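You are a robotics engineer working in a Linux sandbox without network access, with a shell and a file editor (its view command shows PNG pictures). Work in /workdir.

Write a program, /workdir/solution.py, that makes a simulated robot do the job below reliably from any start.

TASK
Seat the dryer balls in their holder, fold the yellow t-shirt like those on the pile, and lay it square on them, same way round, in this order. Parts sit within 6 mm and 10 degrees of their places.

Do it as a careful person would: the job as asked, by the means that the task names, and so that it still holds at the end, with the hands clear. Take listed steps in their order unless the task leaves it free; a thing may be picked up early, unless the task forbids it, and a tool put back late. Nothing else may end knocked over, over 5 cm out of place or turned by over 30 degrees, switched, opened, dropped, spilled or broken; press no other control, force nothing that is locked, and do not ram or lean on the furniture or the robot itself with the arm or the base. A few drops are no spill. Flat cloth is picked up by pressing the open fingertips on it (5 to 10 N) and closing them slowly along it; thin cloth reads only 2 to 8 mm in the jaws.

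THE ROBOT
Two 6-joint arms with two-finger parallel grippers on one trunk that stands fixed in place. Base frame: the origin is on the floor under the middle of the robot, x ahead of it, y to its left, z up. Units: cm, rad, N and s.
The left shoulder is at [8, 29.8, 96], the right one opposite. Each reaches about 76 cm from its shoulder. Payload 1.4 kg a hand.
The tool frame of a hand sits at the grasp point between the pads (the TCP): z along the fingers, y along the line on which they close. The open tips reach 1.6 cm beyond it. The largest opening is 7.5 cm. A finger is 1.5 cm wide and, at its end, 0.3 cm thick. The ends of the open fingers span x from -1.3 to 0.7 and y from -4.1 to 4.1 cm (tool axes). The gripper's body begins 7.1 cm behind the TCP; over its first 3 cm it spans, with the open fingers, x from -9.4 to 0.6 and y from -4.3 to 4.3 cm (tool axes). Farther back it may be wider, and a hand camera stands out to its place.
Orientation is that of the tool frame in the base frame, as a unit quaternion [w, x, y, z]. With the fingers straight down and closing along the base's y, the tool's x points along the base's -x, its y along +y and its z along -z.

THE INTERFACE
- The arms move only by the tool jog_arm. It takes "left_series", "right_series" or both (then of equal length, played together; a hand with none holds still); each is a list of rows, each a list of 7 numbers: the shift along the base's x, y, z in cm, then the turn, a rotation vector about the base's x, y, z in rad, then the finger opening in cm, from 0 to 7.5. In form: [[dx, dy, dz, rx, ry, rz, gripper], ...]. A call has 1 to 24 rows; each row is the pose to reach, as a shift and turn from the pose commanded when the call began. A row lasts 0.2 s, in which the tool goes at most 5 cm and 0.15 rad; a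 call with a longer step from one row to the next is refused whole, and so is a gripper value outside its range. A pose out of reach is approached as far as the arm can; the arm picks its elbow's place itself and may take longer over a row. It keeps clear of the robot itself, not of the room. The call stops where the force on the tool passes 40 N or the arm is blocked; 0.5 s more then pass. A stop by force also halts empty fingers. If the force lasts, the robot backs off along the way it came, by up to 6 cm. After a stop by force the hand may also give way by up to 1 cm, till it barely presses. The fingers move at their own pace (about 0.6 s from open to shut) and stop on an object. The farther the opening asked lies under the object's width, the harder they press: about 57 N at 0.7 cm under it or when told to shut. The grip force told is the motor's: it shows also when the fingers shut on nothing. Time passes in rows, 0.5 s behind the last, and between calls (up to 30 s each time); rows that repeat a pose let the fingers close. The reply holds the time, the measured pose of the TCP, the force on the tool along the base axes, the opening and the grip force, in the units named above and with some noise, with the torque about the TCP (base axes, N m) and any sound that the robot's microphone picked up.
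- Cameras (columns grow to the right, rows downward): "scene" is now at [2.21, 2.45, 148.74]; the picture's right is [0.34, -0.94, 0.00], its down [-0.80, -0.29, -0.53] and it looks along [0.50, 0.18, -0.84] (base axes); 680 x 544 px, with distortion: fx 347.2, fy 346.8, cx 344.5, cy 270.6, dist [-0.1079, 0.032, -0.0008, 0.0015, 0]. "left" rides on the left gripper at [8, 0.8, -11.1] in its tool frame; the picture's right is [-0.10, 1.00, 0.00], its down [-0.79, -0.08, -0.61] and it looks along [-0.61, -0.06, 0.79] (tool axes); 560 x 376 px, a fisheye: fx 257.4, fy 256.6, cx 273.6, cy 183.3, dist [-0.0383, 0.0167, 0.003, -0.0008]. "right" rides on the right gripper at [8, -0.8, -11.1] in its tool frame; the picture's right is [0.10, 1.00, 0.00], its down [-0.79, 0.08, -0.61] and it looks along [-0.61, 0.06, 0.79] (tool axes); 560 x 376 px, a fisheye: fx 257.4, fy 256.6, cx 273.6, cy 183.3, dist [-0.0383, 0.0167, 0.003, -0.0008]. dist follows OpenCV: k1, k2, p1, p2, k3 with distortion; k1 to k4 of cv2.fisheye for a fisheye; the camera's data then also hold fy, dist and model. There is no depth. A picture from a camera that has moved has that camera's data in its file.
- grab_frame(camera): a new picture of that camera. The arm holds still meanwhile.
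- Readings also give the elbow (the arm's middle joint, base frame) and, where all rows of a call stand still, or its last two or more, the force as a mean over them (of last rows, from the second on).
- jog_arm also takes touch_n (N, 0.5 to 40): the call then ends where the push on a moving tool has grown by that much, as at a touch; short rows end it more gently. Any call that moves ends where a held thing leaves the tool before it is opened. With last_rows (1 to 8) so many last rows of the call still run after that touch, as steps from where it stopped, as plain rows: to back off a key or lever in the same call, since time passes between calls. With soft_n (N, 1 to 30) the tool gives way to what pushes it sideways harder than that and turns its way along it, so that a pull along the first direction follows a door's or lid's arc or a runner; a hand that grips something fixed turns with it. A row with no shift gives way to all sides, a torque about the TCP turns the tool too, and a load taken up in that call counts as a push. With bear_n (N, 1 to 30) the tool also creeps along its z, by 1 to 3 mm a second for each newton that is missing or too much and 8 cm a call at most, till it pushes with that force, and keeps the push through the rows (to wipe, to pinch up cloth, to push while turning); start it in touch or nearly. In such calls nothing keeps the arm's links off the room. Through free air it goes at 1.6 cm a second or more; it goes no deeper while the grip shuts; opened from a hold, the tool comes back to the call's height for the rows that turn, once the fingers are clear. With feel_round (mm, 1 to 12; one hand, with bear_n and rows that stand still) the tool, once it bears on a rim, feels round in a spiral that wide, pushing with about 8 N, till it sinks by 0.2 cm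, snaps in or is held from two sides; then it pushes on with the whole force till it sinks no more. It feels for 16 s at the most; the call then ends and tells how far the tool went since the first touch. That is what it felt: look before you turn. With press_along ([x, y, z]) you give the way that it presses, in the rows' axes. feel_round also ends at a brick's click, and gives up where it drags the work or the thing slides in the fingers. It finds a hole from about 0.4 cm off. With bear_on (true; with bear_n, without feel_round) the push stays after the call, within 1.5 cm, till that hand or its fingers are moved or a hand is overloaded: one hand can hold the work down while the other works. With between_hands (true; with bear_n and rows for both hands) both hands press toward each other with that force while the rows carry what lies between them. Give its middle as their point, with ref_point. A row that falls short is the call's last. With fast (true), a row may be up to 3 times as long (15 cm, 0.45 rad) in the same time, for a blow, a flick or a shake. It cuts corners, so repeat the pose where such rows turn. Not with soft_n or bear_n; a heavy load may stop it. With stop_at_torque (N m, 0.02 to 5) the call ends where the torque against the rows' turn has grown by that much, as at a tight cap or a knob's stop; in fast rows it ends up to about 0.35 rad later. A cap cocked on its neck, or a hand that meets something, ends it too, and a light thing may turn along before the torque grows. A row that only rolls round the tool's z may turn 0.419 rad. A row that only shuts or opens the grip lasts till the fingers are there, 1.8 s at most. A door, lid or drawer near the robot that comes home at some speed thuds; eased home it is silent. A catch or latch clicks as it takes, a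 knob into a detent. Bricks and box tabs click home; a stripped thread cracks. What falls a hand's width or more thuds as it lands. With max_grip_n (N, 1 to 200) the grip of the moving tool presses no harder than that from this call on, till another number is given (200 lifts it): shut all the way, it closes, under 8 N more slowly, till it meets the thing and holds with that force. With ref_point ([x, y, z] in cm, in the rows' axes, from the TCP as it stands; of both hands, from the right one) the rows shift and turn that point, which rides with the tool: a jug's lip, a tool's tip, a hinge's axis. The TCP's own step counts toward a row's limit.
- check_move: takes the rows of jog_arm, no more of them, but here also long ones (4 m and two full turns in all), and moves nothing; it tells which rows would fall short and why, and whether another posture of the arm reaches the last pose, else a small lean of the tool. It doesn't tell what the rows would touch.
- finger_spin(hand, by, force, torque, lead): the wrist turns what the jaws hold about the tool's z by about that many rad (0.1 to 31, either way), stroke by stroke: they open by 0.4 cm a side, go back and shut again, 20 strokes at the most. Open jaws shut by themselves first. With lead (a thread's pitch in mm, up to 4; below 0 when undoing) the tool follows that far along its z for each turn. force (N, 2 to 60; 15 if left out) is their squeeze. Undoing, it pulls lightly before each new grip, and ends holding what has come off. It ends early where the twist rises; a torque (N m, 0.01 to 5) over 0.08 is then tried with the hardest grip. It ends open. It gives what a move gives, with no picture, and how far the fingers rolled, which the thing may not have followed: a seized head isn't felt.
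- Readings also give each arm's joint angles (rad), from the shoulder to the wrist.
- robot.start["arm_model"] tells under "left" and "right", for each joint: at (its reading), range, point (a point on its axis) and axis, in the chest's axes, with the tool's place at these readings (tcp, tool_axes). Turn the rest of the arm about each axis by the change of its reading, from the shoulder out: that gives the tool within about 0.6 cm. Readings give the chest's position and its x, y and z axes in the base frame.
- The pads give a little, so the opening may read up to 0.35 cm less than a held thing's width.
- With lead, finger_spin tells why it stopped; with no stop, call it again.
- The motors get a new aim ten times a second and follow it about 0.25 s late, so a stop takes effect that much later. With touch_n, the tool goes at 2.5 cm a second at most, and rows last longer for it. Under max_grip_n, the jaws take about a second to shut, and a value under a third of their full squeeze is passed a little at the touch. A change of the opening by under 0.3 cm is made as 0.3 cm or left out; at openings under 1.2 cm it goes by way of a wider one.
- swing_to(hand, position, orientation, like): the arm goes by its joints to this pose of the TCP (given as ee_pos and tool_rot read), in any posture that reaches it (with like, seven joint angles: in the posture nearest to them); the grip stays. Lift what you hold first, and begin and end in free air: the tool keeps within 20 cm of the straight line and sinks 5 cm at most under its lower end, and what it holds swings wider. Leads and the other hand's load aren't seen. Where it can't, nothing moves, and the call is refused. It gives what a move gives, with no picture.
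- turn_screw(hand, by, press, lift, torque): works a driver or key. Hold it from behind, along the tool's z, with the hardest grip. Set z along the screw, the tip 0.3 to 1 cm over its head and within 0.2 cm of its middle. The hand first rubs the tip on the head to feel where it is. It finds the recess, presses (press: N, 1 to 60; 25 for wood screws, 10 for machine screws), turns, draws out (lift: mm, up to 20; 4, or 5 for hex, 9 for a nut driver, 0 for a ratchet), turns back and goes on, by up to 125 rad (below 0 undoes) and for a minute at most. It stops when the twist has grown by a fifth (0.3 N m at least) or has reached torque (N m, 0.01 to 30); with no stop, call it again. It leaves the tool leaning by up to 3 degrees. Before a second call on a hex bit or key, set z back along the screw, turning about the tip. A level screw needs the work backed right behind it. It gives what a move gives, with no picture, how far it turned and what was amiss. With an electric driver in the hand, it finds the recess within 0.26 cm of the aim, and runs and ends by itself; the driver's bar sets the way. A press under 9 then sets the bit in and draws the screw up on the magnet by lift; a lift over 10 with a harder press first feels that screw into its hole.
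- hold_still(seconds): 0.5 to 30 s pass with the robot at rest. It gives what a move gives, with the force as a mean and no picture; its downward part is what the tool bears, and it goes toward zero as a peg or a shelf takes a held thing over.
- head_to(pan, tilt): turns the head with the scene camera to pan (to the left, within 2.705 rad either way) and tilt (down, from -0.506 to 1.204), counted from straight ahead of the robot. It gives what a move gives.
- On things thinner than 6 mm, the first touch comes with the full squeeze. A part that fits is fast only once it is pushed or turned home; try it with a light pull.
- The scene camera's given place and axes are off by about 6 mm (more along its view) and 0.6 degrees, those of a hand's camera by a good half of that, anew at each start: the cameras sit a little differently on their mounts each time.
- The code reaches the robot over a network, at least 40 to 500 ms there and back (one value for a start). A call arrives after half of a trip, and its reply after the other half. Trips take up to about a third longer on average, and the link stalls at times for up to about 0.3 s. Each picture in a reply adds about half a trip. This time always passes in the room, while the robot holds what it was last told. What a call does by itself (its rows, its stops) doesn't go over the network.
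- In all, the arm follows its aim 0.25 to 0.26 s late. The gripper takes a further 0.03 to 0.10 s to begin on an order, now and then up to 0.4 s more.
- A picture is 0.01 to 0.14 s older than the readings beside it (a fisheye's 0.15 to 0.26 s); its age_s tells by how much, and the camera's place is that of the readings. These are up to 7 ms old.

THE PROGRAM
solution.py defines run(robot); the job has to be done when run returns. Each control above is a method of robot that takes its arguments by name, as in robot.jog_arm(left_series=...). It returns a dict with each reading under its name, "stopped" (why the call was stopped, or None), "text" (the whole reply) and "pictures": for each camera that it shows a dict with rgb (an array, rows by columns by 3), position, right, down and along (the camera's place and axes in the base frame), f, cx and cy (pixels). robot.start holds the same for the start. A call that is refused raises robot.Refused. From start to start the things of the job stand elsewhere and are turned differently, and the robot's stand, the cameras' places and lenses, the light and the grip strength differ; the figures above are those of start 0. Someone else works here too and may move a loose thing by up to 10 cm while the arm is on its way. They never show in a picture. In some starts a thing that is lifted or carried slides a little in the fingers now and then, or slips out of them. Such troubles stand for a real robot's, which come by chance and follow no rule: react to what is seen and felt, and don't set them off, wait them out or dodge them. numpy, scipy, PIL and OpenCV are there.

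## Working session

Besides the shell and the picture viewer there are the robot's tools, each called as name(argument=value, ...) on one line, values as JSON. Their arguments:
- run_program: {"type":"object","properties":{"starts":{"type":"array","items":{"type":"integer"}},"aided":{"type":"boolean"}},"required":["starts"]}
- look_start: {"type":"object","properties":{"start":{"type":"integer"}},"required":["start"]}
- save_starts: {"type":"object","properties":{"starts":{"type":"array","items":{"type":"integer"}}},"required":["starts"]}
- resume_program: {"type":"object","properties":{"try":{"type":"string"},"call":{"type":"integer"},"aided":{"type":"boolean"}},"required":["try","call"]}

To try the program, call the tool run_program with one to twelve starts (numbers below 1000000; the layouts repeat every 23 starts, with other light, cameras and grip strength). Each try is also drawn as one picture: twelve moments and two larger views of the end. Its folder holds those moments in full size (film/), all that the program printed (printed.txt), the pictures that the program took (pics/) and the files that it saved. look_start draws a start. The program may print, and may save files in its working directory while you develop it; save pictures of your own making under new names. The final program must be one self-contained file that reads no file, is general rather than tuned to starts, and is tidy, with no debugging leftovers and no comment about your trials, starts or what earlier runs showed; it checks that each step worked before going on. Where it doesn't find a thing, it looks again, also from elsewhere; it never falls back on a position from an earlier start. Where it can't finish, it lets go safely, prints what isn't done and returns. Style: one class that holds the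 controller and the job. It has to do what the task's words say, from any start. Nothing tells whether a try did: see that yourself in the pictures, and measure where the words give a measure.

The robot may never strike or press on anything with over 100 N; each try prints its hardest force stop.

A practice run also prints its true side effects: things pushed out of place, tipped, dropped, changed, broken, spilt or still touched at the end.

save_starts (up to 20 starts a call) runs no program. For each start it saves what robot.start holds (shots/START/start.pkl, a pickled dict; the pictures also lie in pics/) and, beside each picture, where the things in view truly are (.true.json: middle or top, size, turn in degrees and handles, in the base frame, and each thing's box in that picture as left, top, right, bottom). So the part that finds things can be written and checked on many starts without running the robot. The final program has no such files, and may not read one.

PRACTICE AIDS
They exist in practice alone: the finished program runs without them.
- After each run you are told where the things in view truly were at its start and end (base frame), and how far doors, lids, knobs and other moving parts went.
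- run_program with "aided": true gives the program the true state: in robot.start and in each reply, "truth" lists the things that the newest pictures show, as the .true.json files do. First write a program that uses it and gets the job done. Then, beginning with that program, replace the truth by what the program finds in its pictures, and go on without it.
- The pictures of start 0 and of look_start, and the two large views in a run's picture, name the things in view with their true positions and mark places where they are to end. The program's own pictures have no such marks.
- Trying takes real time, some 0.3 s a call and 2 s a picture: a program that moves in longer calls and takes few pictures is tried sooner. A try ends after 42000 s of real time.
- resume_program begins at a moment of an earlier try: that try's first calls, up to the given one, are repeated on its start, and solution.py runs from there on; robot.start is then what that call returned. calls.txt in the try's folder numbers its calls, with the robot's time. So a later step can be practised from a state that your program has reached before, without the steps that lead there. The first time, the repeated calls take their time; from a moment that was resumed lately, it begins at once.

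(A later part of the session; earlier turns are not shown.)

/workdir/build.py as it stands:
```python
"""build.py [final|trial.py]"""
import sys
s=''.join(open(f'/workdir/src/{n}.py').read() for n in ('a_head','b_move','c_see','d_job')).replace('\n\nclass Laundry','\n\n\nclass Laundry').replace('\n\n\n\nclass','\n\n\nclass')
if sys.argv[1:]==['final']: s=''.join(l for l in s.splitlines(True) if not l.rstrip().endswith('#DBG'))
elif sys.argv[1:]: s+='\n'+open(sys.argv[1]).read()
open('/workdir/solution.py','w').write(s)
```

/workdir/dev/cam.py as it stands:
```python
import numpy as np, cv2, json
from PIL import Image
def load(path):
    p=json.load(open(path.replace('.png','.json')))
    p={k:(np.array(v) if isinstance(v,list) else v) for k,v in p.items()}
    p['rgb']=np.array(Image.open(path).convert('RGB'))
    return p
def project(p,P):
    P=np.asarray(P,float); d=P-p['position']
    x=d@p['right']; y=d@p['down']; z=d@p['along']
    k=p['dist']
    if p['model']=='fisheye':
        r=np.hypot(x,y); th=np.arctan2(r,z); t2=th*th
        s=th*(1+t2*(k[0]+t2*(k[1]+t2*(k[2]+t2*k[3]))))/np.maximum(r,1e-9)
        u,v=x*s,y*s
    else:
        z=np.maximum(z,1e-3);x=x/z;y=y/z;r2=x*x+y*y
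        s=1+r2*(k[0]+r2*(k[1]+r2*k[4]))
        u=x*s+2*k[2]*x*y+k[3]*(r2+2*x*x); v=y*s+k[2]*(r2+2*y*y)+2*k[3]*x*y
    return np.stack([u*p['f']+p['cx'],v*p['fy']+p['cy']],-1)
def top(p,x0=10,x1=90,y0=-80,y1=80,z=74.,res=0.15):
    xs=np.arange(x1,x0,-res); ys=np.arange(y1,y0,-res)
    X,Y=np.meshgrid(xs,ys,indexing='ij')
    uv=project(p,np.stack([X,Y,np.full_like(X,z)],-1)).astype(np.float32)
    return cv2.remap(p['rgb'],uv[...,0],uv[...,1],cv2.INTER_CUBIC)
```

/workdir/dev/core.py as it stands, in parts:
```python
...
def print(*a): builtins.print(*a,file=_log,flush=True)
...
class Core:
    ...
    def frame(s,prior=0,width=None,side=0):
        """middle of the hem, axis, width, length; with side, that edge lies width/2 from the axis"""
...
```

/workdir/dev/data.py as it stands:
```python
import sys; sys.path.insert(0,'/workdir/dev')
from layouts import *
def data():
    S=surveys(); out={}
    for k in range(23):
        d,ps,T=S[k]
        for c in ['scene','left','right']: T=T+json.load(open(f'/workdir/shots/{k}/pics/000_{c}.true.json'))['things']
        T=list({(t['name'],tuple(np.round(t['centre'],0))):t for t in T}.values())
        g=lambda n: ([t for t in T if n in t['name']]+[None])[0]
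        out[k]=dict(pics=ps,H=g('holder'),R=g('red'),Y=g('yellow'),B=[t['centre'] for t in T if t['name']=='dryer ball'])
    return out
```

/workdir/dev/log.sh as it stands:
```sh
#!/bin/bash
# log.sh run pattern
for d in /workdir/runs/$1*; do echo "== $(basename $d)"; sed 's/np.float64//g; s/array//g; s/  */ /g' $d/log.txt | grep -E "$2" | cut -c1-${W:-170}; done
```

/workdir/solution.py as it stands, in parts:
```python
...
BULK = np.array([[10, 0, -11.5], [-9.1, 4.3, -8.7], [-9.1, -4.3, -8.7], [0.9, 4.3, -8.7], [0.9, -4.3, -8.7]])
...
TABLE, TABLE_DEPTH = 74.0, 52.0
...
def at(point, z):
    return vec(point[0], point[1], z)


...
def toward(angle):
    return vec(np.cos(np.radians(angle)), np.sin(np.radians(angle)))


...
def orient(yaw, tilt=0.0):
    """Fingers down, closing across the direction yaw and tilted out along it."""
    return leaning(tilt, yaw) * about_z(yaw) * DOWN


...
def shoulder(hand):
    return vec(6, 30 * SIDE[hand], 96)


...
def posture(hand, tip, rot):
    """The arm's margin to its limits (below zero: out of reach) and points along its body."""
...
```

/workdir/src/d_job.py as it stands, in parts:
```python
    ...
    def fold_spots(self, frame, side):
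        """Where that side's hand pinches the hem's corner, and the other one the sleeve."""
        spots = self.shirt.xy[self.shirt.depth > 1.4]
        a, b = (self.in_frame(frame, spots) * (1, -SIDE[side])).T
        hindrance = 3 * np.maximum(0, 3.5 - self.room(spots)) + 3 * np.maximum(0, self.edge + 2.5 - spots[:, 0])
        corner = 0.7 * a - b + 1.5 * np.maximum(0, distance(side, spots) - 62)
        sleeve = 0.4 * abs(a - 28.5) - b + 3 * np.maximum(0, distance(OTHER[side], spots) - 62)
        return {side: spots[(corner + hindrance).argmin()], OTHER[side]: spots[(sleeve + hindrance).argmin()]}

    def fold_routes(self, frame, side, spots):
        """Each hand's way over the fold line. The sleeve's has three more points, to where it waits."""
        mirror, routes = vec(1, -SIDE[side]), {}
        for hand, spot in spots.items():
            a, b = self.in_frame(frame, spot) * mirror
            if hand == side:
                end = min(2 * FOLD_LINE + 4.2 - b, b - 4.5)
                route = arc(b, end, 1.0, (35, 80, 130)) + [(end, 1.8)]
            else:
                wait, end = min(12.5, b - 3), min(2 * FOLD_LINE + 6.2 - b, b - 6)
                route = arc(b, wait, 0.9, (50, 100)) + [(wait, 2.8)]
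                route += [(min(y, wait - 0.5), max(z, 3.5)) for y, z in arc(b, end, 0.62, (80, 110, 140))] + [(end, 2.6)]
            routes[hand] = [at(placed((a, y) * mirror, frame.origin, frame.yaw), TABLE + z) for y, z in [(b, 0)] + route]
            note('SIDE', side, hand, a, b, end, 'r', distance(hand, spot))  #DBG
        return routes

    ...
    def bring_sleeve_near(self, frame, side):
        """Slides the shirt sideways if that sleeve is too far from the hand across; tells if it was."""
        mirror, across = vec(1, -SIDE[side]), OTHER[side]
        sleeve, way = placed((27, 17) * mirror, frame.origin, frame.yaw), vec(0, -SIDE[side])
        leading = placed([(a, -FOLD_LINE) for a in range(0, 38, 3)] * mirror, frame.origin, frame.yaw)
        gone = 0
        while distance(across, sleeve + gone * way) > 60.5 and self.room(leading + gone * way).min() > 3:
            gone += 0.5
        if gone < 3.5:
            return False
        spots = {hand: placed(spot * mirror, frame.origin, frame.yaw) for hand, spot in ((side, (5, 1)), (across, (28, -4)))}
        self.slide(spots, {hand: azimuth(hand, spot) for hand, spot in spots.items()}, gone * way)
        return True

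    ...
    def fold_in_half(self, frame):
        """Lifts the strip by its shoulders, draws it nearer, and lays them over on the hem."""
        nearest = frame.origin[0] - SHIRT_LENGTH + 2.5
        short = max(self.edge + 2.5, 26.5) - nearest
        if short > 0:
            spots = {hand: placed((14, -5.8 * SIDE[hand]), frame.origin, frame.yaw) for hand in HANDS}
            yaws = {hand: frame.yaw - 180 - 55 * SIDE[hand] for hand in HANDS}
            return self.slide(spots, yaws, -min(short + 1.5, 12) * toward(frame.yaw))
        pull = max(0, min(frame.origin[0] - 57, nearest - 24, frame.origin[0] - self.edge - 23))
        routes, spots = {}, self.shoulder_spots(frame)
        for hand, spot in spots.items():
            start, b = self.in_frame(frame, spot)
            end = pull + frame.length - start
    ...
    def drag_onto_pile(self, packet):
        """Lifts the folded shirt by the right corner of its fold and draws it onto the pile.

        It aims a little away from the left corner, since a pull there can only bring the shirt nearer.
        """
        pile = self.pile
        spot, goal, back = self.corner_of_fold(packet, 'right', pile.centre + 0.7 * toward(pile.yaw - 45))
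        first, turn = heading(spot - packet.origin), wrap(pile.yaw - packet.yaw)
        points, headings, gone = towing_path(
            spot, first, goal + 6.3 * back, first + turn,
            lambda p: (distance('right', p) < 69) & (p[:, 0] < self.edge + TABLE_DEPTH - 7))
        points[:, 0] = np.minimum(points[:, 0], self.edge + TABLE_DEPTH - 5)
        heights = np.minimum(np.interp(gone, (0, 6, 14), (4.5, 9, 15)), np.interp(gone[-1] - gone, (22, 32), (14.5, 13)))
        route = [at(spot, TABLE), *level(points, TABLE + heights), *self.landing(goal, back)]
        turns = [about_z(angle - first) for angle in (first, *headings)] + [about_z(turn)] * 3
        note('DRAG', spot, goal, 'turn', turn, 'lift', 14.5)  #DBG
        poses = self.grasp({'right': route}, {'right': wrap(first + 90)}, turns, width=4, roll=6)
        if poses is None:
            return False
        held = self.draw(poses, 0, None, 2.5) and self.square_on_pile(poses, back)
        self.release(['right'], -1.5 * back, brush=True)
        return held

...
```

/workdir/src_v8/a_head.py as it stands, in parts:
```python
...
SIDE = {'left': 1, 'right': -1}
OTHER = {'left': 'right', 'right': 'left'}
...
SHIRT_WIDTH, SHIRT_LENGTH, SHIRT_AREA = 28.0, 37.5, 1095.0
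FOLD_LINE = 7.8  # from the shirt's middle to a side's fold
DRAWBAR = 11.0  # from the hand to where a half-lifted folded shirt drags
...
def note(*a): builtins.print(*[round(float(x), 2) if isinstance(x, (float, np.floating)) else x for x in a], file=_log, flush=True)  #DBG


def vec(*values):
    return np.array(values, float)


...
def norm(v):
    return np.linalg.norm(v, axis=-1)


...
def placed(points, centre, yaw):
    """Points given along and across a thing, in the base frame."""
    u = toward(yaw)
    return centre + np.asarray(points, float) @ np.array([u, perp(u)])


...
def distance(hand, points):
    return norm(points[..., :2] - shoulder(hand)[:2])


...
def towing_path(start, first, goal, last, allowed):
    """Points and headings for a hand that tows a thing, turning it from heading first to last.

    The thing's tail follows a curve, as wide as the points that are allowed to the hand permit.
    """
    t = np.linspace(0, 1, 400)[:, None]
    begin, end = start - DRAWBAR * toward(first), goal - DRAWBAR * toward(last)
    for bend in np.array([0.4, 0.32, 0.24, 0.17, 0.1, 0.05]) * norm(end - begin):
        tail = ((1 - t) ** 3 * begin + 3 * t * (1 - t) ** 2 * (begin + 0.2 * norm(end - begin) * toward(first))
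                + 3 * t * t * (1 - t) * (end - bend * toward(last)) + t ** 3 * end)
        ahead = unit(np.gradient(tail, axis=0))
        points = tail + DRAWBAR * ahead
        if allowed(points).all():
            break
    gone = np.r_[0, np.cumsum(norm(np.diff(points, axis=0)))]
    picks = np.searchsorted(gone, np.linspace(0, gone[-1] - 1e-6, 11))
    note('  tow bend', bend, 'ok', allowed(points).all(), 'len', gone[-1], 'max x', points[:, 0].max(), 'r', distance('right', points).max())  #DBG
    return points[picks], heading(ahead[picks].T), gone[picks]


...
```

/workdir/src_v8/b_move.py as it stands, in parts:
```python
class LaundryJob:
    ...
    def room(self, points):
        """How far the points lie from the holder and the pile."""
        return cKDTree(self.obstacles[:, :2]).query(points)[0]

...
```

```bash
cd /workdir; cp -r src src_v9; W=150 dev/log.sh 046 '^(LANE|SIDE|SLIDE)' | cut -c1-150 | head -120
```

```text
== 046_start437
LANE 7.0 gap -1.05 hem 65.0 edge 31.0 reach 62.7
SIDE right right 3.72 12.63 7.17 r 61.88
SIDE right left 27.0 20.66 1.14 r 55.2
SIDE left left 1.66 11.99 7.49 r 59.91
SIDE left right 29.93 18.18 3.62 r 61.97
== 046_start438
LANE -10.0 gap 0.99 hem 63.0 edge 26.0 reach 62.16
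SIDE left left 3.21 12.36 7.44 r 62.01
SIDE left right 28.3 17.49 4.31 r 45.86
SLIDE {'right': ([ 60.3, -13. ]), 'left': ([37.4, -7.8])} [0. 8.]
SIDE right right 1.26 11.47 6.97 r 60.97
SIDE right left 29.07 18.5 3.3 r 61.88
== 046_start439
LANE -9.0 gap 1.26 hem 64.0 edge 32.0 reach 62.62
SIDE left left 3.97 12.91 6.89 r 61.74
SIDE left right 28.56 20.09 1.71 r 53.0
SLIDE {'right': ([60.9, -9.7]), 'left': ([38.1, -3.5])} [0. 3.5]
SIDE right right 1.61 12.24 7.56 r 60.02
SIDE right left 28.53 19.73 2.07 r 61.95
SLIDE {'left': ([53.4, 0.8]), 'right': ([ 53. , -10.8])} [ 3.8 -0.2]
== 046_start441
LANE -12.0 gap 1.39 hem 58.0 edge 21.6 reach 58.74
SIDE left left 1.54 13.12 6.68 r 58.77
SIDE left right 28.56 20.8 1.0 r 44.67
SLIDE {'right': ([ 55.8, -14. ]), 'left': ([33. , -8.1])} [0. 5.5]
SIDE right right 1.35 12.07 7.57 r 54.92
SIDE right left 29.18 18.15 3.65 r 62.01
== 046_start442
LANE -2.0 gap 4.49 hem 65.0 edge 31.6 reach 60.88
SIDE left left 1.96 13.07 6.73 r 61.98
SIDE left right 28.56 21.9 -0.1 r 60.02
SIDE right right 1.34 12.2 7.6 r 61.48
SIDE right left 28.62 20.53 1.27 r 58.87
SLIDE {'left': ([55. , 5.3]), 'right': ([54.9, -6.3])} [ 1.7 -0. ]
== 046_start445
LANE -19.0 gap 1.06 hem 60.0 edge 27.2 reach 64.23
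SIDE left left 4.46 12.85 6.95 r 61.98
SIDE left right 29.18 19.8 2.0 r 41.51
SLIDE {'right': ([ 56. , -19.7]), 'left': ([ 33.5, -12.7])} [0. 9.5]
SIDE right right 0.99 12.25 7.55 r 54.85
SIDE right left 29.1 18.51 3.29 r 62.02
SLIDE {'left': ([48.8, -1.7]), 'right': ([ 48.2, -13.2])} [ 3.7 -0.2]
== 046_start446
LANE -7.0 gap 0.87 hem 66.0 edge 36.8 reach 63.62
SIDE left left 3.9 12.75 7.05 r 61.74
SIDE left right 27.05 18.95 2.85 r 52.88
SLIDE {'right': ([61.9, -8.1]), 'left': ([38.9, -3.1])} [0. 4.]
SIDE right right 1.4 11.89 7.39 r 61.85
SIDE right left 28.13 18.58 3.22 r 61.97
SLIDE {'left': ([54.1, 3.1]), 'right': ([54.6, -8.5])} [7.5 0.4]
== 046_start449
LANE -15.0 gap -4.44 hem 61.0 edge 26.6 reach 62.86
SIDE left left 1.86 13.28 6.52 r 62.05
SIDE left right 28.95 17.84 3.96 r 41.51
SLIDE {'right': ([ 58.3, -15.8]), 'left': ([ 35.3, -10.7])} [0. 8.]
SIDE right right 2.05 12.61 7.19 r 56.6
SIDE right left 29.41 18.57 3.23 r 61.99
== 046_start452
LANE -2.0 gap 5.06 hem 65.0 edge 31.4 reach 60.88
SIDE left left 1.7 13.29 6.51 r 61.29
SIDE left right 27.11 21.05 0.75 r 58.63
SIDE right right 1.66 12.25 7.55 r 61.18
SIDE right left 28.5 21.21 0.59 r 60.61
SLIDE {'left': ([54.7, 4. ]), 'right': ([55. , -7.6])} [1.5 0. ]
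== 046_start453
LANE -1.0 gap 4.81 hem 63.0 edge 27.4 reach 58.66
SIDE left left 1.31 12.87 6.93 r 58.95
SIDE left right 27.99 21.0 0.8 r 57.21
SIDE right right 0.88 12.42 7.38 r 60.36
SIDE right left 28.48 20.01 1.79 r 58.58
== 046_start456
LANE 0.0 gap 8.4 hem 66.0 edge 32.2 reach 61.21
SIDE right right 1.78 12.65 7.15 r 62.09
SIDE right left 28.46 20.78 1.02 r 60.75
SIDE left left 2.7 12.59 7.21 r 61.61
SIDE left right 28.57 20.24 1.56 r 58.02
== 046_start459
LANE -6.0 gap 1.36 hem 66.0 edge 32.0 reach 63.23
SIDE left left 2.7 12.89 6.91 r 62.25
SIDE left right 27.31 20.72 1.08 r 54.56
SLIDE {'right': ([63.3, -6.8]), 'left': ([40.4, -1.4])} [0. 3.5]
SIDE right right 2.76 12.8 7.0 r 62.09
SIDE right left 28.4 19.23 2.57 r 61.96
```

```bash
cd /workdir; python3 build.py; cat > /tmp/m.py <<'E'
import sys; sys.path.insert(0,'/workdir')
from solution import *
for r in (61,62,63,64,65,66,67):
    out=[]
    for tilt in (36,43,48,52):
        az=-62
        tip=at(shoulder('left')[:2]+r*toward(az),TABLE+1.2)
        rot=orient(az,tilt)
        m=posture('left',tip,rot)[0]
        corners=tip+rot.apply(BULK)
        out.append((tilt,round(m,3),round(corners[:,2].min()-TABLE,1)))
    print(r,out)
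E
python3 /tmp/m.py; W=170 dev/log.sh 046 '^(SIDE|  stance|  closed)' | grep -A4 -E '^SIDE (right left|left right)' | head -60
```

```text
61 [(36, np.float64(0.173), np.float64(4.6)), (43, np.float64(0.284), np.float64(2.8)), (48, np.float64(0.357), np.float64(1.5)), (52, np.float64(0.41), np.float64(0.4))]
62 [(36, np.float64(0.133), np.float64(4.6)), (43, np.float64(0.244), np.float64(2.8)), (48, np.float64(0.317), np.float64(1.5)), (52, np.float64(0.37), np.float64(0.4))]
63 [(36, np.float64(0.093), np.float64(4.6)), (43, np.float64(0.204), np.float64(2.8)), (48, np.float64(0.277), np.float64(1.5)), (52, np.float64(0.33), np.float64(0.4))]
64 [(36, np.float64(0.053), np.float64(4.6)), (43, np.float64(0.164), np.float64(2.8)), (48, np.float64(0.237), np.float64(1.5)), (52, np.float64(0.29), np.float64(0.4))]
65 [(36, np.float64(0.013), np.float64(4.6)), (43, np.float64(0.124), np.float64(2.8)), (48, np.float64(0.197), np.float64(1.5)), (52, np.float64(0.25), np.float64(0.4))]
66 [(36, -1, np.float64(4.6)), (43, np.float64(0.084), np.float64(2.8)), (48, np.float64(0.157), np.float64(1.5)), (52, np.float64(0.21), np.float64(0.4))]
67 [(36, -1, np.float64(4.6)), (43, np.float64(0.044), np.float64(2.8)), (48, np.float64(0.117), np.float64(1.5)), (52, np.float64(0.171), np.float64(0.4))]
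SIDE right left 27.0 20.66 1.14 r 55.2
SIDE left left 1.66 11.99 7.49 r 59.91
SIDE left right 29.93 18.18 3.62 r 61.97
== 046_start438
SIDE left left 3.21 12.36 7.44 r 62.01
SIDE left right 28.3 17.49 4.31 r 45.86
SIDE right right 1.26 11.47 6.97 r 60.97
SIDE right left 29.07 18.5 3.3 r 61.88
== 046_start439
SIDE left left 3.97 12.91 6.89 r 61.74
SIDE left right 28.56 20.09 1.71 r 53.0
SIDE right right 1.61 12.24 7.56 r 60.02
SIDE right left 28.53 19.73 2.07 r 61.95
== 046_start441
SIDE left left 1.54 13.12 6.68 r 58.77
SIDE left right 28.56 20.8 1.0 r 44.67
SIDE right right 1.35 12.07 7.57 r 54.92
SIDE right left 29.18 18.15 3.65 r 62.01
== 046_start442
SIDE left left 1.96 13.07 6.73 r 61.98
SIDE left right 28.56 21.9 -0.1 r 60.02
SIDE right right 1.34 12.2 7.6 r 61.48
SIDE right left 28.62 20.53 1.27 r 58.87
== 046_start445
SIDE left left 4.46 12.85 6.95 r 61.98
SIDE left right 29.18 19.8 2.0 r 41.51
SIDE right right 0.99 12.25 7.55 r 54.85
SIDE right left 29.1 18.51 3.29 r 62.02
== 046_start446
SIDE left left 3.9 12.75 7.05 r 61.74
SIDE left right 27.05 18.95 2.85 r 52.88
SIDE right right 1.4 11.89 7.39 r 61.85
SIDE right left 28.13 18.58 3.22 r 61.97
== 046_start449
SIDE left left 1.86 13.28 6.52 r 62.05
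SIDE left right 28.95 17.84 3.96 r 41.51
SIDE right right 2.05 12.61 7.19 r 56.6
SIDE right left 29.41 18.57 3.23 r 61.99
== 046_start452
SIDE left left 1.7 13.29 6.51 r 61.29
SIDE left right 27.11 21.05 0.75 r 58.63
SIDE right right 1.66 12.25 7.55 r 61.18
SIDE right left 28.5 21.21 0.59 r 60.61
== 046_start453
SIDE left left 1.31 12.87 6.93 r 58.95
SIDE left right 27.99 21.0 0.8 r 57.21
SIDE right right 0.88 12.42 7.38 r 60.36
SIDE right left 28.48 20.01 1.79 r 58.58
== 046_start456
SIDE right right 1.78 12.65 7.15 r 62.09
SIDE right left 28.46 20.78 1.02 r 60.75
SIDE left left 2.7 12.59 7.21 r 61.61
SIDE left right 28.57 20.24 1.56 r 58.02
== 046_start459
SIDE left left 2.7 12.89 6.91 r 62.25
SIDE left right 27.31 20.72 1.08 r 54.56
SIDE right right 2.76 12.8 7.0 r 62.09
SIDE right left 28.4 19.23 2.57 r 61.96
```

```bash
cd /workdir; cat > /tmp/s.py <<'E'
import glob,re,collections,ast
st=collections.defaultdict(list)
for f in sorted(glob.glob('/workdir/runs/04[0-6]_start*/log.txt')+glob.glob('/workdir/runs/03[4-9]_start*/log.txt')):
    L=open(f).read().splitlines()
    last=None;kind=None
    for l in L:
        if re.match('^(LAY|SIDE|HALF|DRAG|PULL|STROKE|SLIDE)',l): kind=l.split()[0]
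        if l.startswith('  stance'):
            last=ast.literal_eval(l[9:l.index('] gap')+1])
        if l.startswith('  closed') and last:
            hand=l.split()[1]; op=float(l.split()[-1])
            s=last[0] if len(last)==1 or hand=='left' else last[1]
            if kind=='SIDE' and len(last)==2: continue
            st[(kind,s[1])].append(op>0.08)
for k in sorted(st): print(k,len(st[k]),sum(st[k]))
E
python3 /tmp/s.py; grep -h -A12 '^SIDE left right 29.93' runs/046_start437/log.txt | cut -c1-200
```

```text
SIDE left right 29.93 18.18 3.62 r 61.97
  stance [(-10, 36, 36), (58, 50, 50)] gap 4.12 cost 82.5
  stance [(61, 36, 36)] gap 99 cost 51.84
  shift right [ 1.1 -0.1] + [-1.1  0. ] n 145 cost 0.45
  touch right [37.8 24.5 76.1] target [37.5 23.9 74.7] goal [37.8 24.4] [-0.3, 0.2, 0.6]
  closed right 231.2 [38.2 25.1 76. ] [-1.0, -0.8, 5.2] 0.35
  drawn True 232.9 [(array([38.2, 18.8, 78.1]), 0.34, [1.7, 2.7, -1.1])]
  shift left [ 0.8 -0.7] + [1.  0.1] n 123 cost 0.22
  touch left [66.2 18.7 75.4] target [65.8 18.9 74.7] goal [66.7 19. ] [0.8, -0.7, 2.2]
  closed left 242.4 [67.3 18.4 75.4] [-3.0, -0.5, 6.5] 0.24
  drawn True 244.9 [(array([39.1, 10.3, 77.9]), 0.34, [0.4, 1.5, -0.7]), (array([66.7, 14.5, 77. ]), 0.23, [-2.3, 0.5, 0.5])]
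  fold edge [8.3 8.2 8.1 8.1 8.  7.9 7.8 7.5 7.5 7.9 8.2 7.8 6.8 6.7] dragged 1.1 [array([39.1, 10.3, 77.9]), array([66.7, 14.5, 77. ])]
  more {'left': np.float64(0.6205602160400261), 'right': np.float64(0.0)} {'left': np.float64(8.137185954784792), 'right': np.float64(7.601789475494239)}Traceback (most recent call last):
  File "/tmp/s.py", line 15, in <module>
    for k in sorted(st): print(k,len(st[k]),sum(st[k]))
             ~~~~~~^^^^
TypeError: '<' not supported between instances of 'str' and 'NoneType'
```

```bash
cd /workdir; sed -i 's/for k in sorted(st)/for k in sorted(st,key=str)/' /tmp/s.py; python3 /tmp/s.py
```

```text
('DRAG', 0) 57 57
('DRAG', 10) 3 3
('DRAG', 20) 1 1
('HALF', 20) 70 47
('HALF', 28) 138 100
('HALF', 36) 3 1
('LAY', 0) 264 264
('LAY', 10) 115 115
('LAY', 20) 46 44
('LAY', 28) 20 18
('LAY', 36) 12 9
('LAY', 43) 1 1
('PULL', 0) 9 9
('PULL', 10) 1 1
('PULL', 36) 3 2
('PULL', 43) 4 2
('PULL', 50) 1 1
('SIDE', 0) 37 35
('SIDE', 10) 57 57
('SIDE', 20) 90 90
('SIDE', 28) 64 64
('SIDE', 36) 89 89
(None, 0) 4 4
(None, 20) 1 1
(None, 28) 1 1
(None, 36) 1 1
```

```bash
cd /workdir; for s in 439 452 453 456; do echo == $s; grep -E '^(SIDE|  fold edge|  more|  excess|  edges|  touch|  closed)' runs/046_start$s/log.txt | awk '/^SIDE/{n++} n>=3' | head -16 | sed 's/np.float64//g; s/array//g; s/\([0-9]\.[0-9][0-9]\)[0-9]*/\1/g' | cut -c1-190; done
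```

```text
== 439
SIDE right right 1.61 12.24 7.56 r 60.02
SIDE right left 28.53 19.73 2.07 r 61.95
  touch left [ 36.4 -24.2  75.7] target [ 36.3 -24.   74.7] goal [ 36.6 -24.5] [-0.5, 2.1, 1.1]
  closed left 273.5 [ 37.4 -25.6  75.7] [0.3, 0.0, 4.9] 0.47
  touch right [ 64.7 -17.8  74. ] target [ 64.2 -18.   72.9] goal [ 65.2 -17.6] [-0.3, 0.5, 0.9]
  closed right 287.1 [ 65.9 -17.4  73.9] [-1.7, -0.5, 5.4] 0.27
  fold edge [6.8 6.9 6.8 6.8 7.  6.9 6.9 6.8 6.7 6.6 6.5 6.7 6.6 6.7] dragged 1.62 [([37.7, -7.2, 77.4]), ([ 65.3, -13. ,  76.7])]
  more {'right': (0.0), 'left': (0.0)} {'right': (7.11), 'left': (7.63)}
  edges [9.2 8.7 8.3 8.3 8.2 8.1 8.1 8.  7.9 7.6 7.5 7.3 7.3 7.1 6.9 6.9] [7.2 7.1 6.9 7.3]
  excess {'right': (0.53), 'left': (-1.96)}
  touched [(([52.5,  0.4, 74.9]), [-0.1, 0.3, 3.6]), (([ 52.8, -11.5,  74.8]), [-1.5, -1.8, 2.1])]
  touch left [38.3  4.2 74.5] target [37.8  4.6 73.6] goal [39.1  3.6] [-0.3, -0.1, 3.4]
  touch right [35.5 -6.  74. ] target [34.6 -6.9 72.9] goal [34.  -6.5] [-1.8, -2.2, 6.5]
  closed left 326.4 [40.2  3.1 74.9] [-2.3, 1.3, 0.8] 0.43
  closed right 326.4 [32.3 -7.  73.8] [-0.4, -0.3, 0.5] 0.0
  touch left [37.7  4.5 74.6] target [37.8  4.6 73.7] goal [39.4  2.2] [-1.0, 1.4, 7.0]
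== 452
SIDE right right 1.66 12.25 7.55 r 61.18
SIDE right left 28.5 21.21 0.59 r 60.61
  touch left [ 37.1 -22.1  75.2] target [ 37.1 -21.9  74.6] goal [ 38.1 -22.6] [-1.8, 2.0, 0.1]
  closed left 223.4 [ 39.1 -23.6  75.1] [-1.4, 1.6, 3.3] 0.28
  touch right [ 65.  -13.2  75.7] target [ 64.7 -13.3  74.7] goal [ 65.6 -13.1] [-3.0, -0.9, 4.0]
  closed right 234.9 [ 66.4 -12.6  75.6] [-0.7, 0.2, 5.8] 0.25
  fold edge [6.5 6.6 6.5 6.8 6.7 6.7 6.9 6.9 7.  7.3 7.4 7.5 7.6 7.7] dragged 1.56 [([39.4, -2.2, 77.4]), ([65.6, -8.5, 77.1])]
  more {'right': (0.0), 'left': (0.0)} {'right': (7.38), 'left': (8.35)}
  edges [8.3 7.7 7.6 7.9 8.  8.1 8.2 8.3 8.5 8.7 8.7 8.8 9.1 9.1 9.3 9.3] [6.8 6.7 6.1 5.1]
  excess {'right': (-0.64), 'left': (-0.57)}
  touched [(([54.6,  4.3, 75.3]), [-3.3, 6.3, 3.4]), (([55. , -8.1, 75.4]), [-1.3, -4.8, 5.2])]
  touch left [34.2  2.3 74.7] target [34.1  2.3 73.7] goal [35.4  1.7] [-3.4, 9.3, 7.0]
  touch right [34.6 -8.5 74.9] target [34.5 -8.  73.7] goal [34.6 -7.4] [-1.8, -6.1, 12.1]
  closed left 271.8 [34.9  2.6 74.5] [-4.4, 6.1, 13.7] 0.3
  closed right 271.8 [34.4 -7.7 74.9] [-2.4, -4.9, 14.2] 0.35
  touch right [45.4 -7.9 75.2] target [45.1 -8.3 73.5] goal [46.1 -8.4] [-1.2, -1.5, 6.4]
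== 453
SIDE right right 0.88 12.42 7.38 r 60.36
SIDE right left 28.48 20.01 1.79 r 58.58
  touch left [ 35.5 -22.   75.1] target [ 35.4 -21.6  74.5] goal [ 35.2 -23. ] [-0.5, 0.3, 1.6]
  closed left 257.3 [ 36.2 -23.7  75.1] [-0.1, 0.6, 4.9] 0.36
  touch right [ 63.4 -13.3  75.6] target [ 63.1 -13.4  74.5] goal [ 63.1 -13.6] [1.7, 0.5, 1.5]
  closed right 271.1 [ 63.3 -13.3  75.4] [-0.9, -0.4, 5.3] 0.39
  fold edge [7.8 7.6 7.8 7.6 7.8 7.6 7.8 7.6 7.8 8.  8.  8.  8.2 8.2] dragged 1.78 [([35.3, -5.2, 77.4]), ([62.9, -8.6, 77.8])]
  more {'right': (1.18), 'left': (0.0)} {'right': (6.97), 'left': (8.78)}
  fold edge [7.6 7.8 8.  8.  8.  8.  8.  8.  8.  8.2 8.4 8.4 8.6 8.6] dragged 1.38 [([35.3, -5.2, 77.4]), ([63. , -7.4, 77.8])]
  more {'right': (1.35), 'left': (0.0)} {'right': (6.97), 'left': (8.78)}
  edges [ 8.2  8.4  8.6  8.8  9.   9.2  9.2  9.4  9.4  9.4  9.6  9.8 10.  10.  10.4 10.4] [7.8 6.8 5.4 5. ]
  excess {'right': (0.44), 'left': (0.42)}
  touch left [29.   0.6 74.7] target [28.4  1.4 73.7] goal [29.6  1. ] [-1.4, 1.1, 6.0]
  touch right [30.2 -9.8 74.8] target [30.3 -9.8 73.6] goal [30.4 -9.2] [-3.3, -3.5, 14.7]
  closed left 299.4 [29.5  1.1 74.4] [-0.9, 1.3, 7.0] 0.48
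  closed right 299.4 [30.4 -9.3 74.8] [-4.0, -2.6, 15.2] 0.39
== 456
SIDE left left 2.7 12.59 7.21 r 61.61
SIDE left right 28.57 20.24 1.56 r 58.02
  touch right [38.  17.7 75.2] target [37.8 17.4 74.3] goal [37.4 19.2] [0.2, -0.5, 0.8]
  closed right 251.0 [38.  19.5 75. ] [1.3, 3.2, 6.9] 0.27
  touch left [64.4 11.1 74.7] target [63.7 11.3 73.8] goal [64.6 11.4] [-3.7, 1.3, 2.6]
  closed left 265.9 [65.3 10.8 74.8] [-1.8, 0.0, 5.2] 0.22
  fold edge [9.4 9.4 9.1 8.9 8.7 8.6 8.5 8.3 8.3 8.4 8.5 8.8 8.9 9.2] dragged 0.95 [([38.5,  0.9, 77.3]), ([64.7,  6.2, 76.8])]
  more {'left': (3.42), 'right': (0.48)} {'left': (7.32), 'right': (8.40)}
  fold edge [7.2 7.5 7.5 7.7 7.8 7.8 7.8 7.8 7.8 8.1 8.2 8.5 8.8 9. ] dragged 0.93 [([38.4,  0.4, 77.1]), ([65. ,  3. , 76.3])]
  more {'left': (0.0), 'right': (0.09)} {'left': (7.32), 'right': (8.40)}
  edges [ 8.4  8.7  8.7  8.9  9.   9.   9.   9.   9.   9.   9.   9.2  9.3  9.4  9.7 10. ] [7.5 7.  6.3 6.1]
  excess {'left': (0.41), 'right': (0.59)}
  touch left [34.   5.2 74.6] target [33.8  5.5 73.6] goal [34.5  4.4] [-0.7, 0.6, 7.5]
  touch right [33.3 -6.2 74.4] target [32.5 -7.1 73.7] goal [32.7 -6.5] [-0.4, -0.9, 5.3]
  closed left 293.4 [35.   4.  74.7] [-0.3, 0.7, 11.2] 0.38
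  closed right 293.4 [32.1 -7.1 74.3] [-3.3, -3.3, 12.5] 0.46
```

```bash
cd /workdir; python3 dev/sides.py 046_start439 046_start452 046_start437 046_start441
```

```text
(no output)
```

View /tmp/a.png

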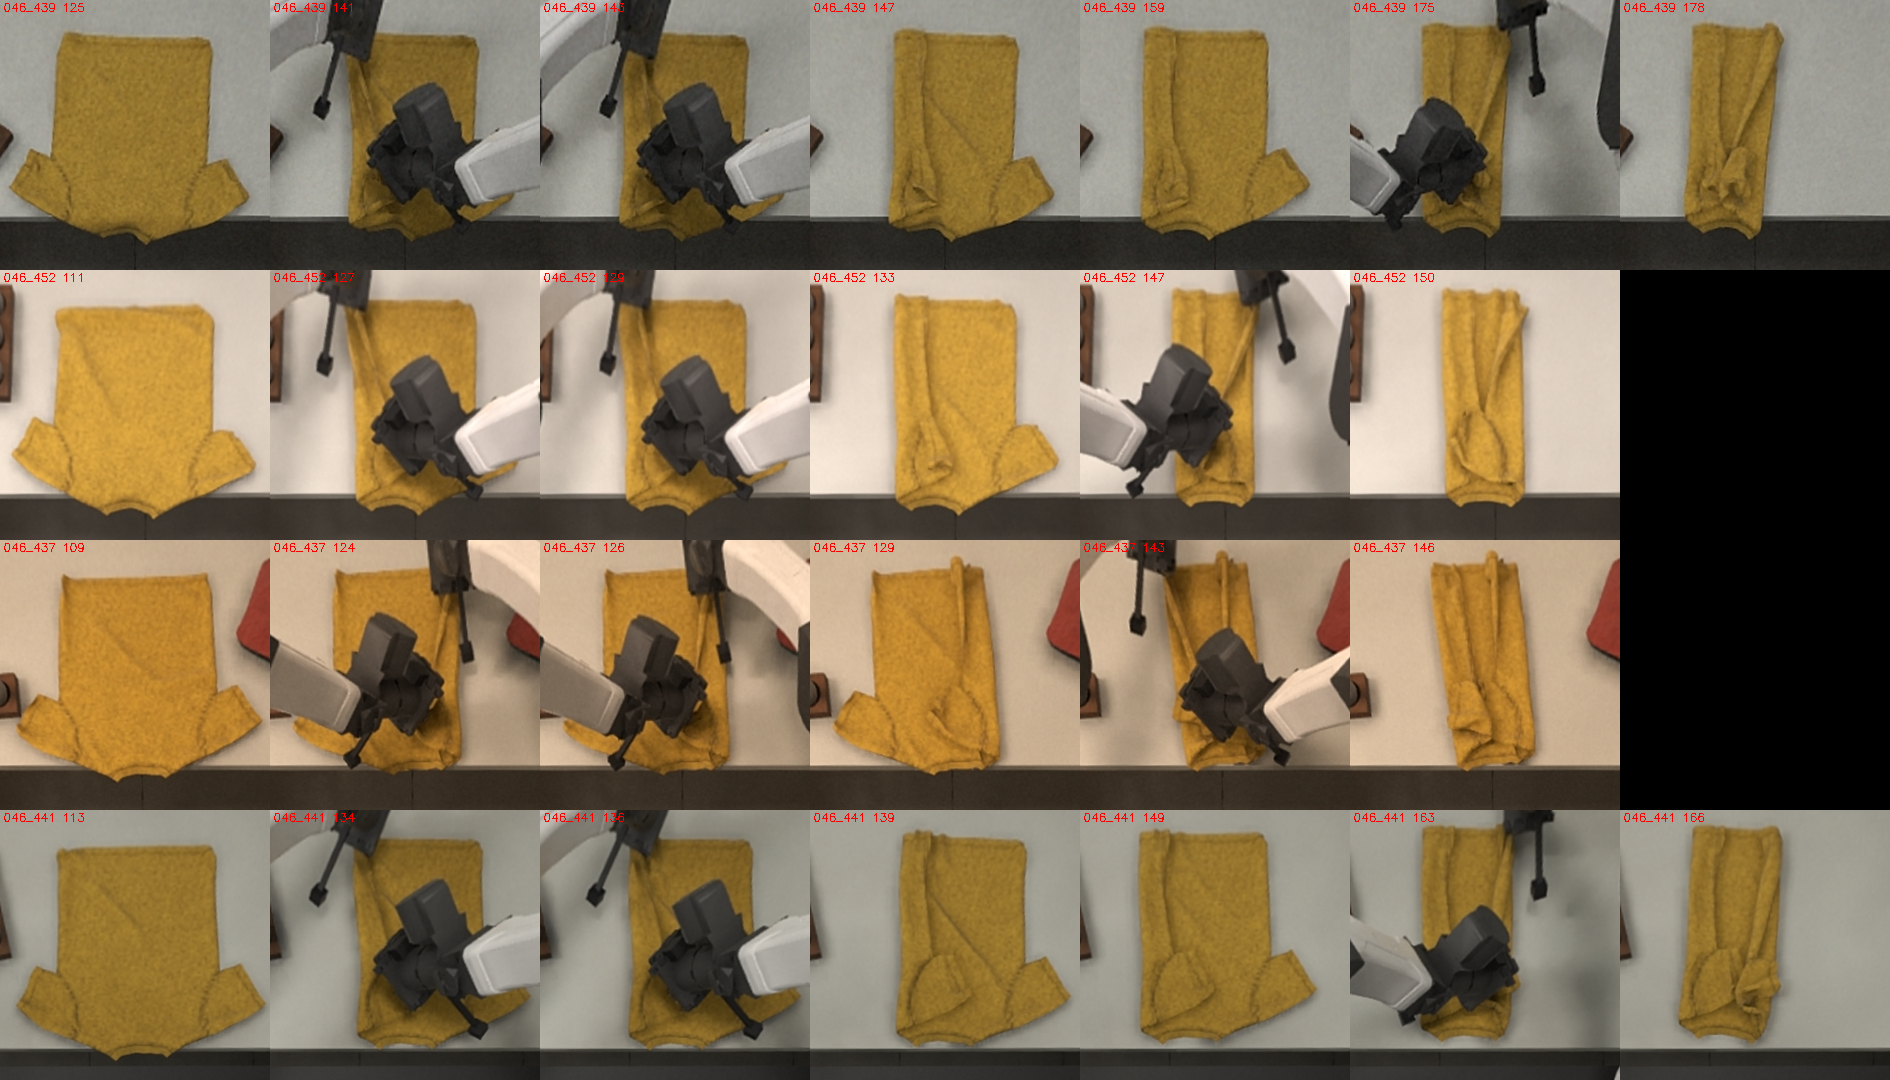

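```bash
cd /workdir; cat > /tmp/e.py <<'E'
import re
def rep(f,a,b):
    p='/workdir/src/'+f+'.py'; s=open(p).read()
    assert s.count(a)==1,(f,a,s.count(a))
    open(p,'w').write(s.replace(a,b))
rep('d_job',"distance(side, spots) - 62)","distance(side, spots) - 63)")
rep('d_job',"distance(OTHER[side], spots) - 62)","distance(OTHER[side], spots) - 63.5)")
rep('d_job',"end = min(2 * FOLD_LINE + 4.2 - b, b - 4.5)","end = min(2 * FOLD_LINE + 3.2 - b, b - 6.2)")
rep('d_job',"placed((27, 17) * mirror, frame.origin, frame.yaw), vec(0, -SIDE[side])","placed((28.5, 20.5) * mirror, frame.origin, frame.yaw), vec(0, -SIDE[side])")
rep('d_job',"> 60.5 and self.room(leading + gone * way).min() > 3:","> 61 and self.room(leading + gone * way).min() > 2.4:")
rep('d_job',"        if gone < 3.5:\n","        if gone < 1 or distance(across, sleeve) < 63.5:\n")
rep('d_job',"""        nearest = frame.origin[0] - SHIRT_LENGTH + 2.5
        short = max(self.edge + 2.5, 26.5) - nearest
""","""        nearest = frame.origin[0] - max(frame.length, SHIRT_LENGTH) + 2.8
        short = max(self.edge + 3.6, 26.5) - nearest
""")
rep('a_head','''    The thing's tail follows a curve, as wide as the points that are allowed to the hand permit.
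    """
    t = np.linspace(0, 1, 400)[:, None]
    begin, end = start - DRAWBAR * toward(first), goal - DRAWBAR * toward(last)
    for bend in np.array([0.4, 0.32, 0.24, 0.17, 0.1, 0.05]) * norm(end - begin):
        tail = ((1 - t) ** 3 * begin + 3 * t * (1 - t) ** 2 * (begin + 0.2 * norm(end - begin) * toward(first))
                + 3 * t * t * (1 - t) * (end - bend * toward(last)) + t ** 3 * end)
''','''    The thing's tail follows a curve, which is flattened till the hand keeps to the points allowed to it.
    """
    t, begin = np.linspace(0, 1, 400)[:, None], start - DRAWBAR * toward(first)
    for slack, bend in itertools.product((4, 10, 16, 22), (0.4, 0.32, 0.24)):
        end = goal - DRAWBAR * toward(last + slack)
        span = norm(end - begin)
        tail = ((1 - t) ** 3 * begin + 3 * t * (1 - t) ** 2 * (begin + 0.2 * span * toward(first))
                + 3 * t * t * (1 - t) * (end - bend * span * toward(last + slack)) + t ** 3 * end)
''')
rep('a_head',"note('  tow bend', bend,","note('  tow bend', slack, bend,")
rep('d_job',"(distance('right', p) < 69)","(distance('right', p) < 68.5)")
E
python3 /tmp/e.py; python3 build.py; cat dev/mockall.sh; bash dev/mockall.sh; grep -h 'tow bend' runs/046*/log.txt
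```

```text
cd /workdir; python3 build.py; (python3 dev/mock2.py 0 1 2 3 4 5 6 7 8 9 10 11 > /tmp/m1 2>&1 &  python3 dev/mock2.py 12 13 14 15 16 17 18 19 20 21 22 > /tmp/m2 2>&1; wait); cat /tmp/m1 /tmp/m2 | sed 's/np.float64//g; s/array//g; s/  */ /g' | cut -c1-150 | grep -v -E '^Done|cpu' | tr '\n' ';' | sed 's/==/\n/g'

 0; LOW fold_in_half right 0.3; LOW fold_in_half right 0.3;
 1;
 2;
 3;
 4;
 5;
 6;
 7;
 8;
 9;
 10;
 11;
 12; fold_sideleft stance [(-2, 43, 53), (45, 36, 36)] gap 5.7 cost 116.9;
 13;
 14;
 15;
 16;
 17;
 18;
 19;
 20;
 21;
 22; LOW fold_in_half left 0.4; LOW fold_in_half left 0.4;  tow bend 11.89 ok True len 55.64 max x 70.84 r 65.46
  tow bend 21.95 ok True len 59.97 max x 51.98 r 58.68
  tow bend 2.43 ok False len 72.97 max x 73.61 r 74.05
  tow bend 16.11 ok True len 47.39 max x 53.5 r 52.74
  tow bend 10.06 ok True len 67.55 max x 73.65 r 68.95
  tow bend 23.26 ok True len 68.47 max x 55.68 r 57.23
  tow bend 13.07 ok True len 47.66 max x 62.99 r 57.2
  tow bend 10.87 ok True len 35.56 max x 53.22 r 47.23
  tow bend 19.42 ok True len 64.89 max x 71.17 r 67.07
  tow bend 18.26 ok True len 65.2 max x 62.73 r 58.66
  tow bend 13.09 ok True len 47.68 max x 64.14 r 58.14
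  tow bend 17.68 ok True len 55.94 max x 60.49 r 56.33
```

```bash
cd /workdir; cat dev/mock2.py | head -120
```

```text
"""kinematic stand-in: mock2.py layouts..."""
import pickle,numpy as np,sys,os,builtins,time
sys.path.insert(0,'/workdir/dev')
from data import data
from cam import load
from scipy.spatial.transform import Rotation as Rot
D=data()
def g_toward(a): return np.array([np.cos(np.radians(a)),np.sin(np.radians(a))])
class Refused(Exception): pass
def turned(path,c,c1,a=0):
    p=load('/workdir/runs/'+path+'_scene.png'); R=Rot.from_euler('z',a,degrees=True)
    p['position']=R.apply(p['position']-[*c,0])+[*c1,0]
    for k in('right','down','along'): p[k]=R.apply(p[k])
    return p
class Mock:
    Refused=Refused
    def __init__(s,st,g):
        s.start=pickle.load(open(f'/workdir/shots/{st}/start.pkl','rb')); s.n={k:v for k,v in s.start.items()}; s.g=g; s.st=st; s.tag=''; s.cmd={h:np.array(s.n[h+'_ee_pos']) for h in('left','right')}
    def check_move(s,**kw): return {'text':'every row is in reach'}
    def jog_arm(s,**kw):
        n=dict(s.n); g=s.g
        for h in('left','right'):
            rows=kw.get(h+'_series')
            if not rows: continue
            assert len(rows)<=24
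            p=s.cmd[h];q=n[h+'_tool_rot'];R=Rot.from_quat([*q[1:],q[0]]); pr=np.zeros(7); bad=[]; low=[]
            for r in np.array(rows):
                assert np.linalg.norm(r[:3]-pr[:3])<=5 and (Rot.from_rotvec(r[3:6])*Rot.from_rotvec(pr[3:6]).inv()).magnitude()<=.15 and 0<=r[6]<=7.5,(r,pr,s.tag)
                pr=r; Q=Rot.from_rotvec(r[3:6])*R; tip=p+r[:3]+Q.apply(g['TIP']); m=g['posture'](h,tip,Q)
                if g['trunk_gap'](tip,Q)<0.5: bad.append((np.round(tip),round(g['trunk_gap'](tip,Q),1),'TRUNK'))
                if m[0]<0.0: bad.append((np.round(tip),round(m[0],2)))
                t=tip.copy(); t[2]=max(t[2],74.3); low.append(s.job.headroom(t,Q))
            if bad: print('  UNREACH',s.tag,h,len(bad),min(bad,key=lambda b:b[1]))
            if min(low)<0.8: print('  LOW',s.tag,h,round(min(low),1))
            q=Q.as_quat(); s.cmd[h]=p+pr[:3]; n[h+'_ee_pos']=list(p+pr[:3]+[0,0,max(0,74.3-tip[2])]); n[h+'_tool_rot']=[q[3],*q[:3]]; n[h+'_opening']=4.6 if pr[6]==4.0 and s.tag=='balls' else max(pr[6],.3); N=len(rows)
        n['t']=round(n['t']+N*.2+.7,1); n['stopped']=None; s.n=n; return n
    def head_to(s,**kw): return s.n
    def grab_frame(s,camera):
        P=dict(s.start['pictures']); j=s.job; t=s.tag; to=(j.hem,j.lane)
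        P['scene']={'turn_heap':lambda:turned('016_start85/pics/042',(44,-4),(j.front+12,j.lane)),
          'shake_out_heap':lambda:turned('016_start85/pics/054',(63,0),(j.front+32,j.lane)),'hang_by_sleeves':lambda:turned('030_start255/pics/200',(56.4,-11),(max(j.edge-.5,26)+21.5,j.lane)),
          'hang_by_hem':lambda:turned('018_start85/pics/078',(66.2,-3.3),to),'fold_sideleft':lambda:turned('018_start85/pics/094',(66.2,-3.3),to),
          'fold_cornerleft':lambda:turned('018_start85/pics/094',(66.2,-3.3),to),'fold_sideright':lambda:turned('015_start85/pics/106',(66.5,-3.3),to),
          'fold_cornerright':lambda:turned('015_start85/pics/106',(66.5,-3.3),to),'fold_in_half':lambda:turned('030_start255/pics/271',(59.5,-13.5),(max(57,j.edge+23),j.lane)) if s.n["left_opening"]==2 else turned('015_start85/pics/106',(66.5,-3.3),to),
          'drag_onto_pile':lambda:turned('021_start85/pics/142',(47.6,-49.7),j.pile.centre+2*g_toward(j.pile.yaw-45),j.pile.yaw+40)}.get(t,lambda:D[s.st]['pics'][0])()
        return {'pictures':P}
for st in map(int,sys.argv[1:]):
    g={}; exec(open('/workdir/solution.py').read(),g)
    if not os.environ.get('V'): g['note']=lambda *a: print(' ',m.tag,*[round(float(x),1) if isinstance(x,float) else x for x in a]) if a[0] in('FAILED','  NOT THERE','  NO STANCE') or a[0]=='  stance' and (a[-1]>95 or a[-3]<2.5 or 'drag' in m.tag and a[-1]>15) else None
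    g['START']=0
    print('==',st); m=Mock(st,g); J=g['LaundryJob']; j=m.job=J(m)
    for name in 'turn_heap shake_out_heap hang_by_sleeves hang_by_hem fold_side fold_in_half drag_onto_pile'.split():
        def w(*a,f=getattr(j,name),name=name,**k):
            m.tag=name+(('left' if m.tag=='hang_by_hem' else 'right') if name in('fold_side',) else ''); r=f(*a,**k)
            if name=='shake_out_heap': m.tag=name
            return r
        setattr(j,name,w)
    se=j.side_edge
    j.side_edge=lambda f,h,lo,hi: 8 if (lo,hi) in((1,7),(24,32)) else 15 if (lo,hi)==(24,30) else se(f,h,lo,hi)
    def ls(o=j.look_at_stack):
        p=o(); p.off=2*g_toward(j.pile.yaw-45); p.askew=0; p.length=p.width=19; return p
    j.look_at_stack=ls
    def sl(spots,yaws,way,*a,f=j.slide):
        f(spots,yaws,way,*a); j.hem+=way[0]; j.lane+=way[1]
    j.slide=sl
    def balls():
        j.survey(); m.tag='balls'; j.ball_in_view=lambda p,place: place; j.holder_in_view=lambda p: j.holder; B=j.find_loose_balls()
        for k,b in enumerate(B):
            j.find_loose_balls=lambda:[b]
            j.fetch_ball(); j.seat_ball(k); j.park('left','right')
        m.tag=''; j.survey=lambda:(j.park('left','right'),j.look())
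    j.seat_balls=balls; t=time.time()
    j.run(); print(m.n['t'],'cpu',round(time.time()-t))
```

```bash
cd /workdir; sed -i 's/self.room(leading + gone \* way).min() > 2.4:/self.room(leading + gone * way).min() > 3:/' src/d_job.py; python3 build.py; python3 dev/mock2.py 0 22 2 12 9 | cut -c1-150; V=1 python3 dev/mock2.py 0 22 >/tmp/v.txt; grep -E '^(SLIDE|HALF|LANE|  LOW|==|  stance|  tow)' /tmp/v.txt | cut -c1-150 | tail -42
```

```text
== 0
  LOW fold_in_half right 0.3
  LOW fold_in_half right 0.3
Done.
410.7 cpu 8
== 22
  LOW fold_in_half left 0.4
  LOW fold_in_half left 0.4
Done.
427.5 cpu 8
== 2
Done.
440.1 cpu 8
== 12
  fold_sideleft   stance [(-2, 43, 53), (45, 36, 36)] gap 5.7 cost 116.9
Done.
438.5 cpu 8
== 9
Done.
426.0 cpu 7
  stance [(-55, 20, 20)] gap 99 cost 16.0
  stance [(-16, 28, 37), (52, 36, 36)] gap 5.0 cost 56.77
  stance [(55, 20, 20)] gap 99 cost 16.0
  stance [(-50, 28, 28), (60, 28, 33)] gap 4.95 cost 63.37
SLIDE {'left': array([52.1, 11.2]), 'right': array([53.1, -0.4])} [5.  0.5]
  LOW fold_in_half right 0.3
  LOW fold_in_half right 0.3
HALF left 37.23 pull 12.52 33.63 -5.97
HALF right 37.23 pull 12.52 34.43 5.48
  stance [(-70, 20, 20), (80, 28, 32)] gap 3.71 cost 59.2
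  tow bend 4 0.4 ok True len 56.77 max x 70.11 r 64.72
  stance [(-40, 0, 0)] gap 99 cost 0.0
  stance [(21, 10, 16)] gap 99 cost 1.0
  stance [(21, 10, 16)] gap 99 cost 1.0
  stance [(21, 10, 16)] gap 99 cost 1.0
== 22
LANE -5.0 gap 1.75 hem 66.0 edge 32.0 reach 62.86
  stance [(30, 0, 0), (120, 0, 0)] gap 4.3 cost 3.06
  stance [(-45, 0, 0), (45, 0, 0)] gap 12.88 cost 0.0
  stance [(-75, 10, 34), (75, 0, 27)] gap 6.17 cost 4.0
  stance [(-72, 20, 20), (78, 28, 28)] gap 4.21 cost 51.69
  stance [(-72, 20, 20), (78, 28, 28)] gap 4.21 cost 51.69
  stance [(78, 28, 28), (-72, 20, 20)] gap 4.21 cost 51.69
  stance [(78, 28, 28), (-72, 20, 20)] gap 4.21 cost 51.69
  stance [(-7, 36, 45), (49, 36, 36)] gap 4.96 cost 79.8
  stance [(54, 20, 20)] gap 99 cost 16.0
  stance [(23, 28, 37), (-44, 20, 20)] gap 4.13 cost 67.13
SLIDE {'right': array([61.6, -6. ]), 'left': array([38.5, -1.9])} [0.  5.5]
  stance [(17, 36, 42), (-52, 50, 50)] gap 5.63 cost 76.84
  stance [(-56, 28, 28)] gap 99 cost 43.42
  stance [(-50, 28, 28), (60, 28, 28)] gap 4.95 cost 64.65
SLIDE {'left': array([53.1,  5.6]), 'right': array([54.1, -6. ])} [4.2 0.4]
  LOW fold_in_half left 0.4
  LOW fold_in_half left 0.4
HALF left 37.23 pull 12.72 33.63 -5.97
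HALF right 37.23 pull 12.72 34.43 5.48
  stance [(-70, 20, 20), (80, 28, 30)] gap 3.71 cost 59.2
  tow bend 4 0.4 ok True len 52.4 max x 54.6 r 50.88
  stance [(-40, 0, 15)] gap 99 cost 0.0
  stance [(-114, 0, 0)] gap 99 cost 0.0
  stance [(-114, 0, 0)] gap 99 cost 0.0
  stance [(-114, 0, 0)] gap 99 cost 0.0
```

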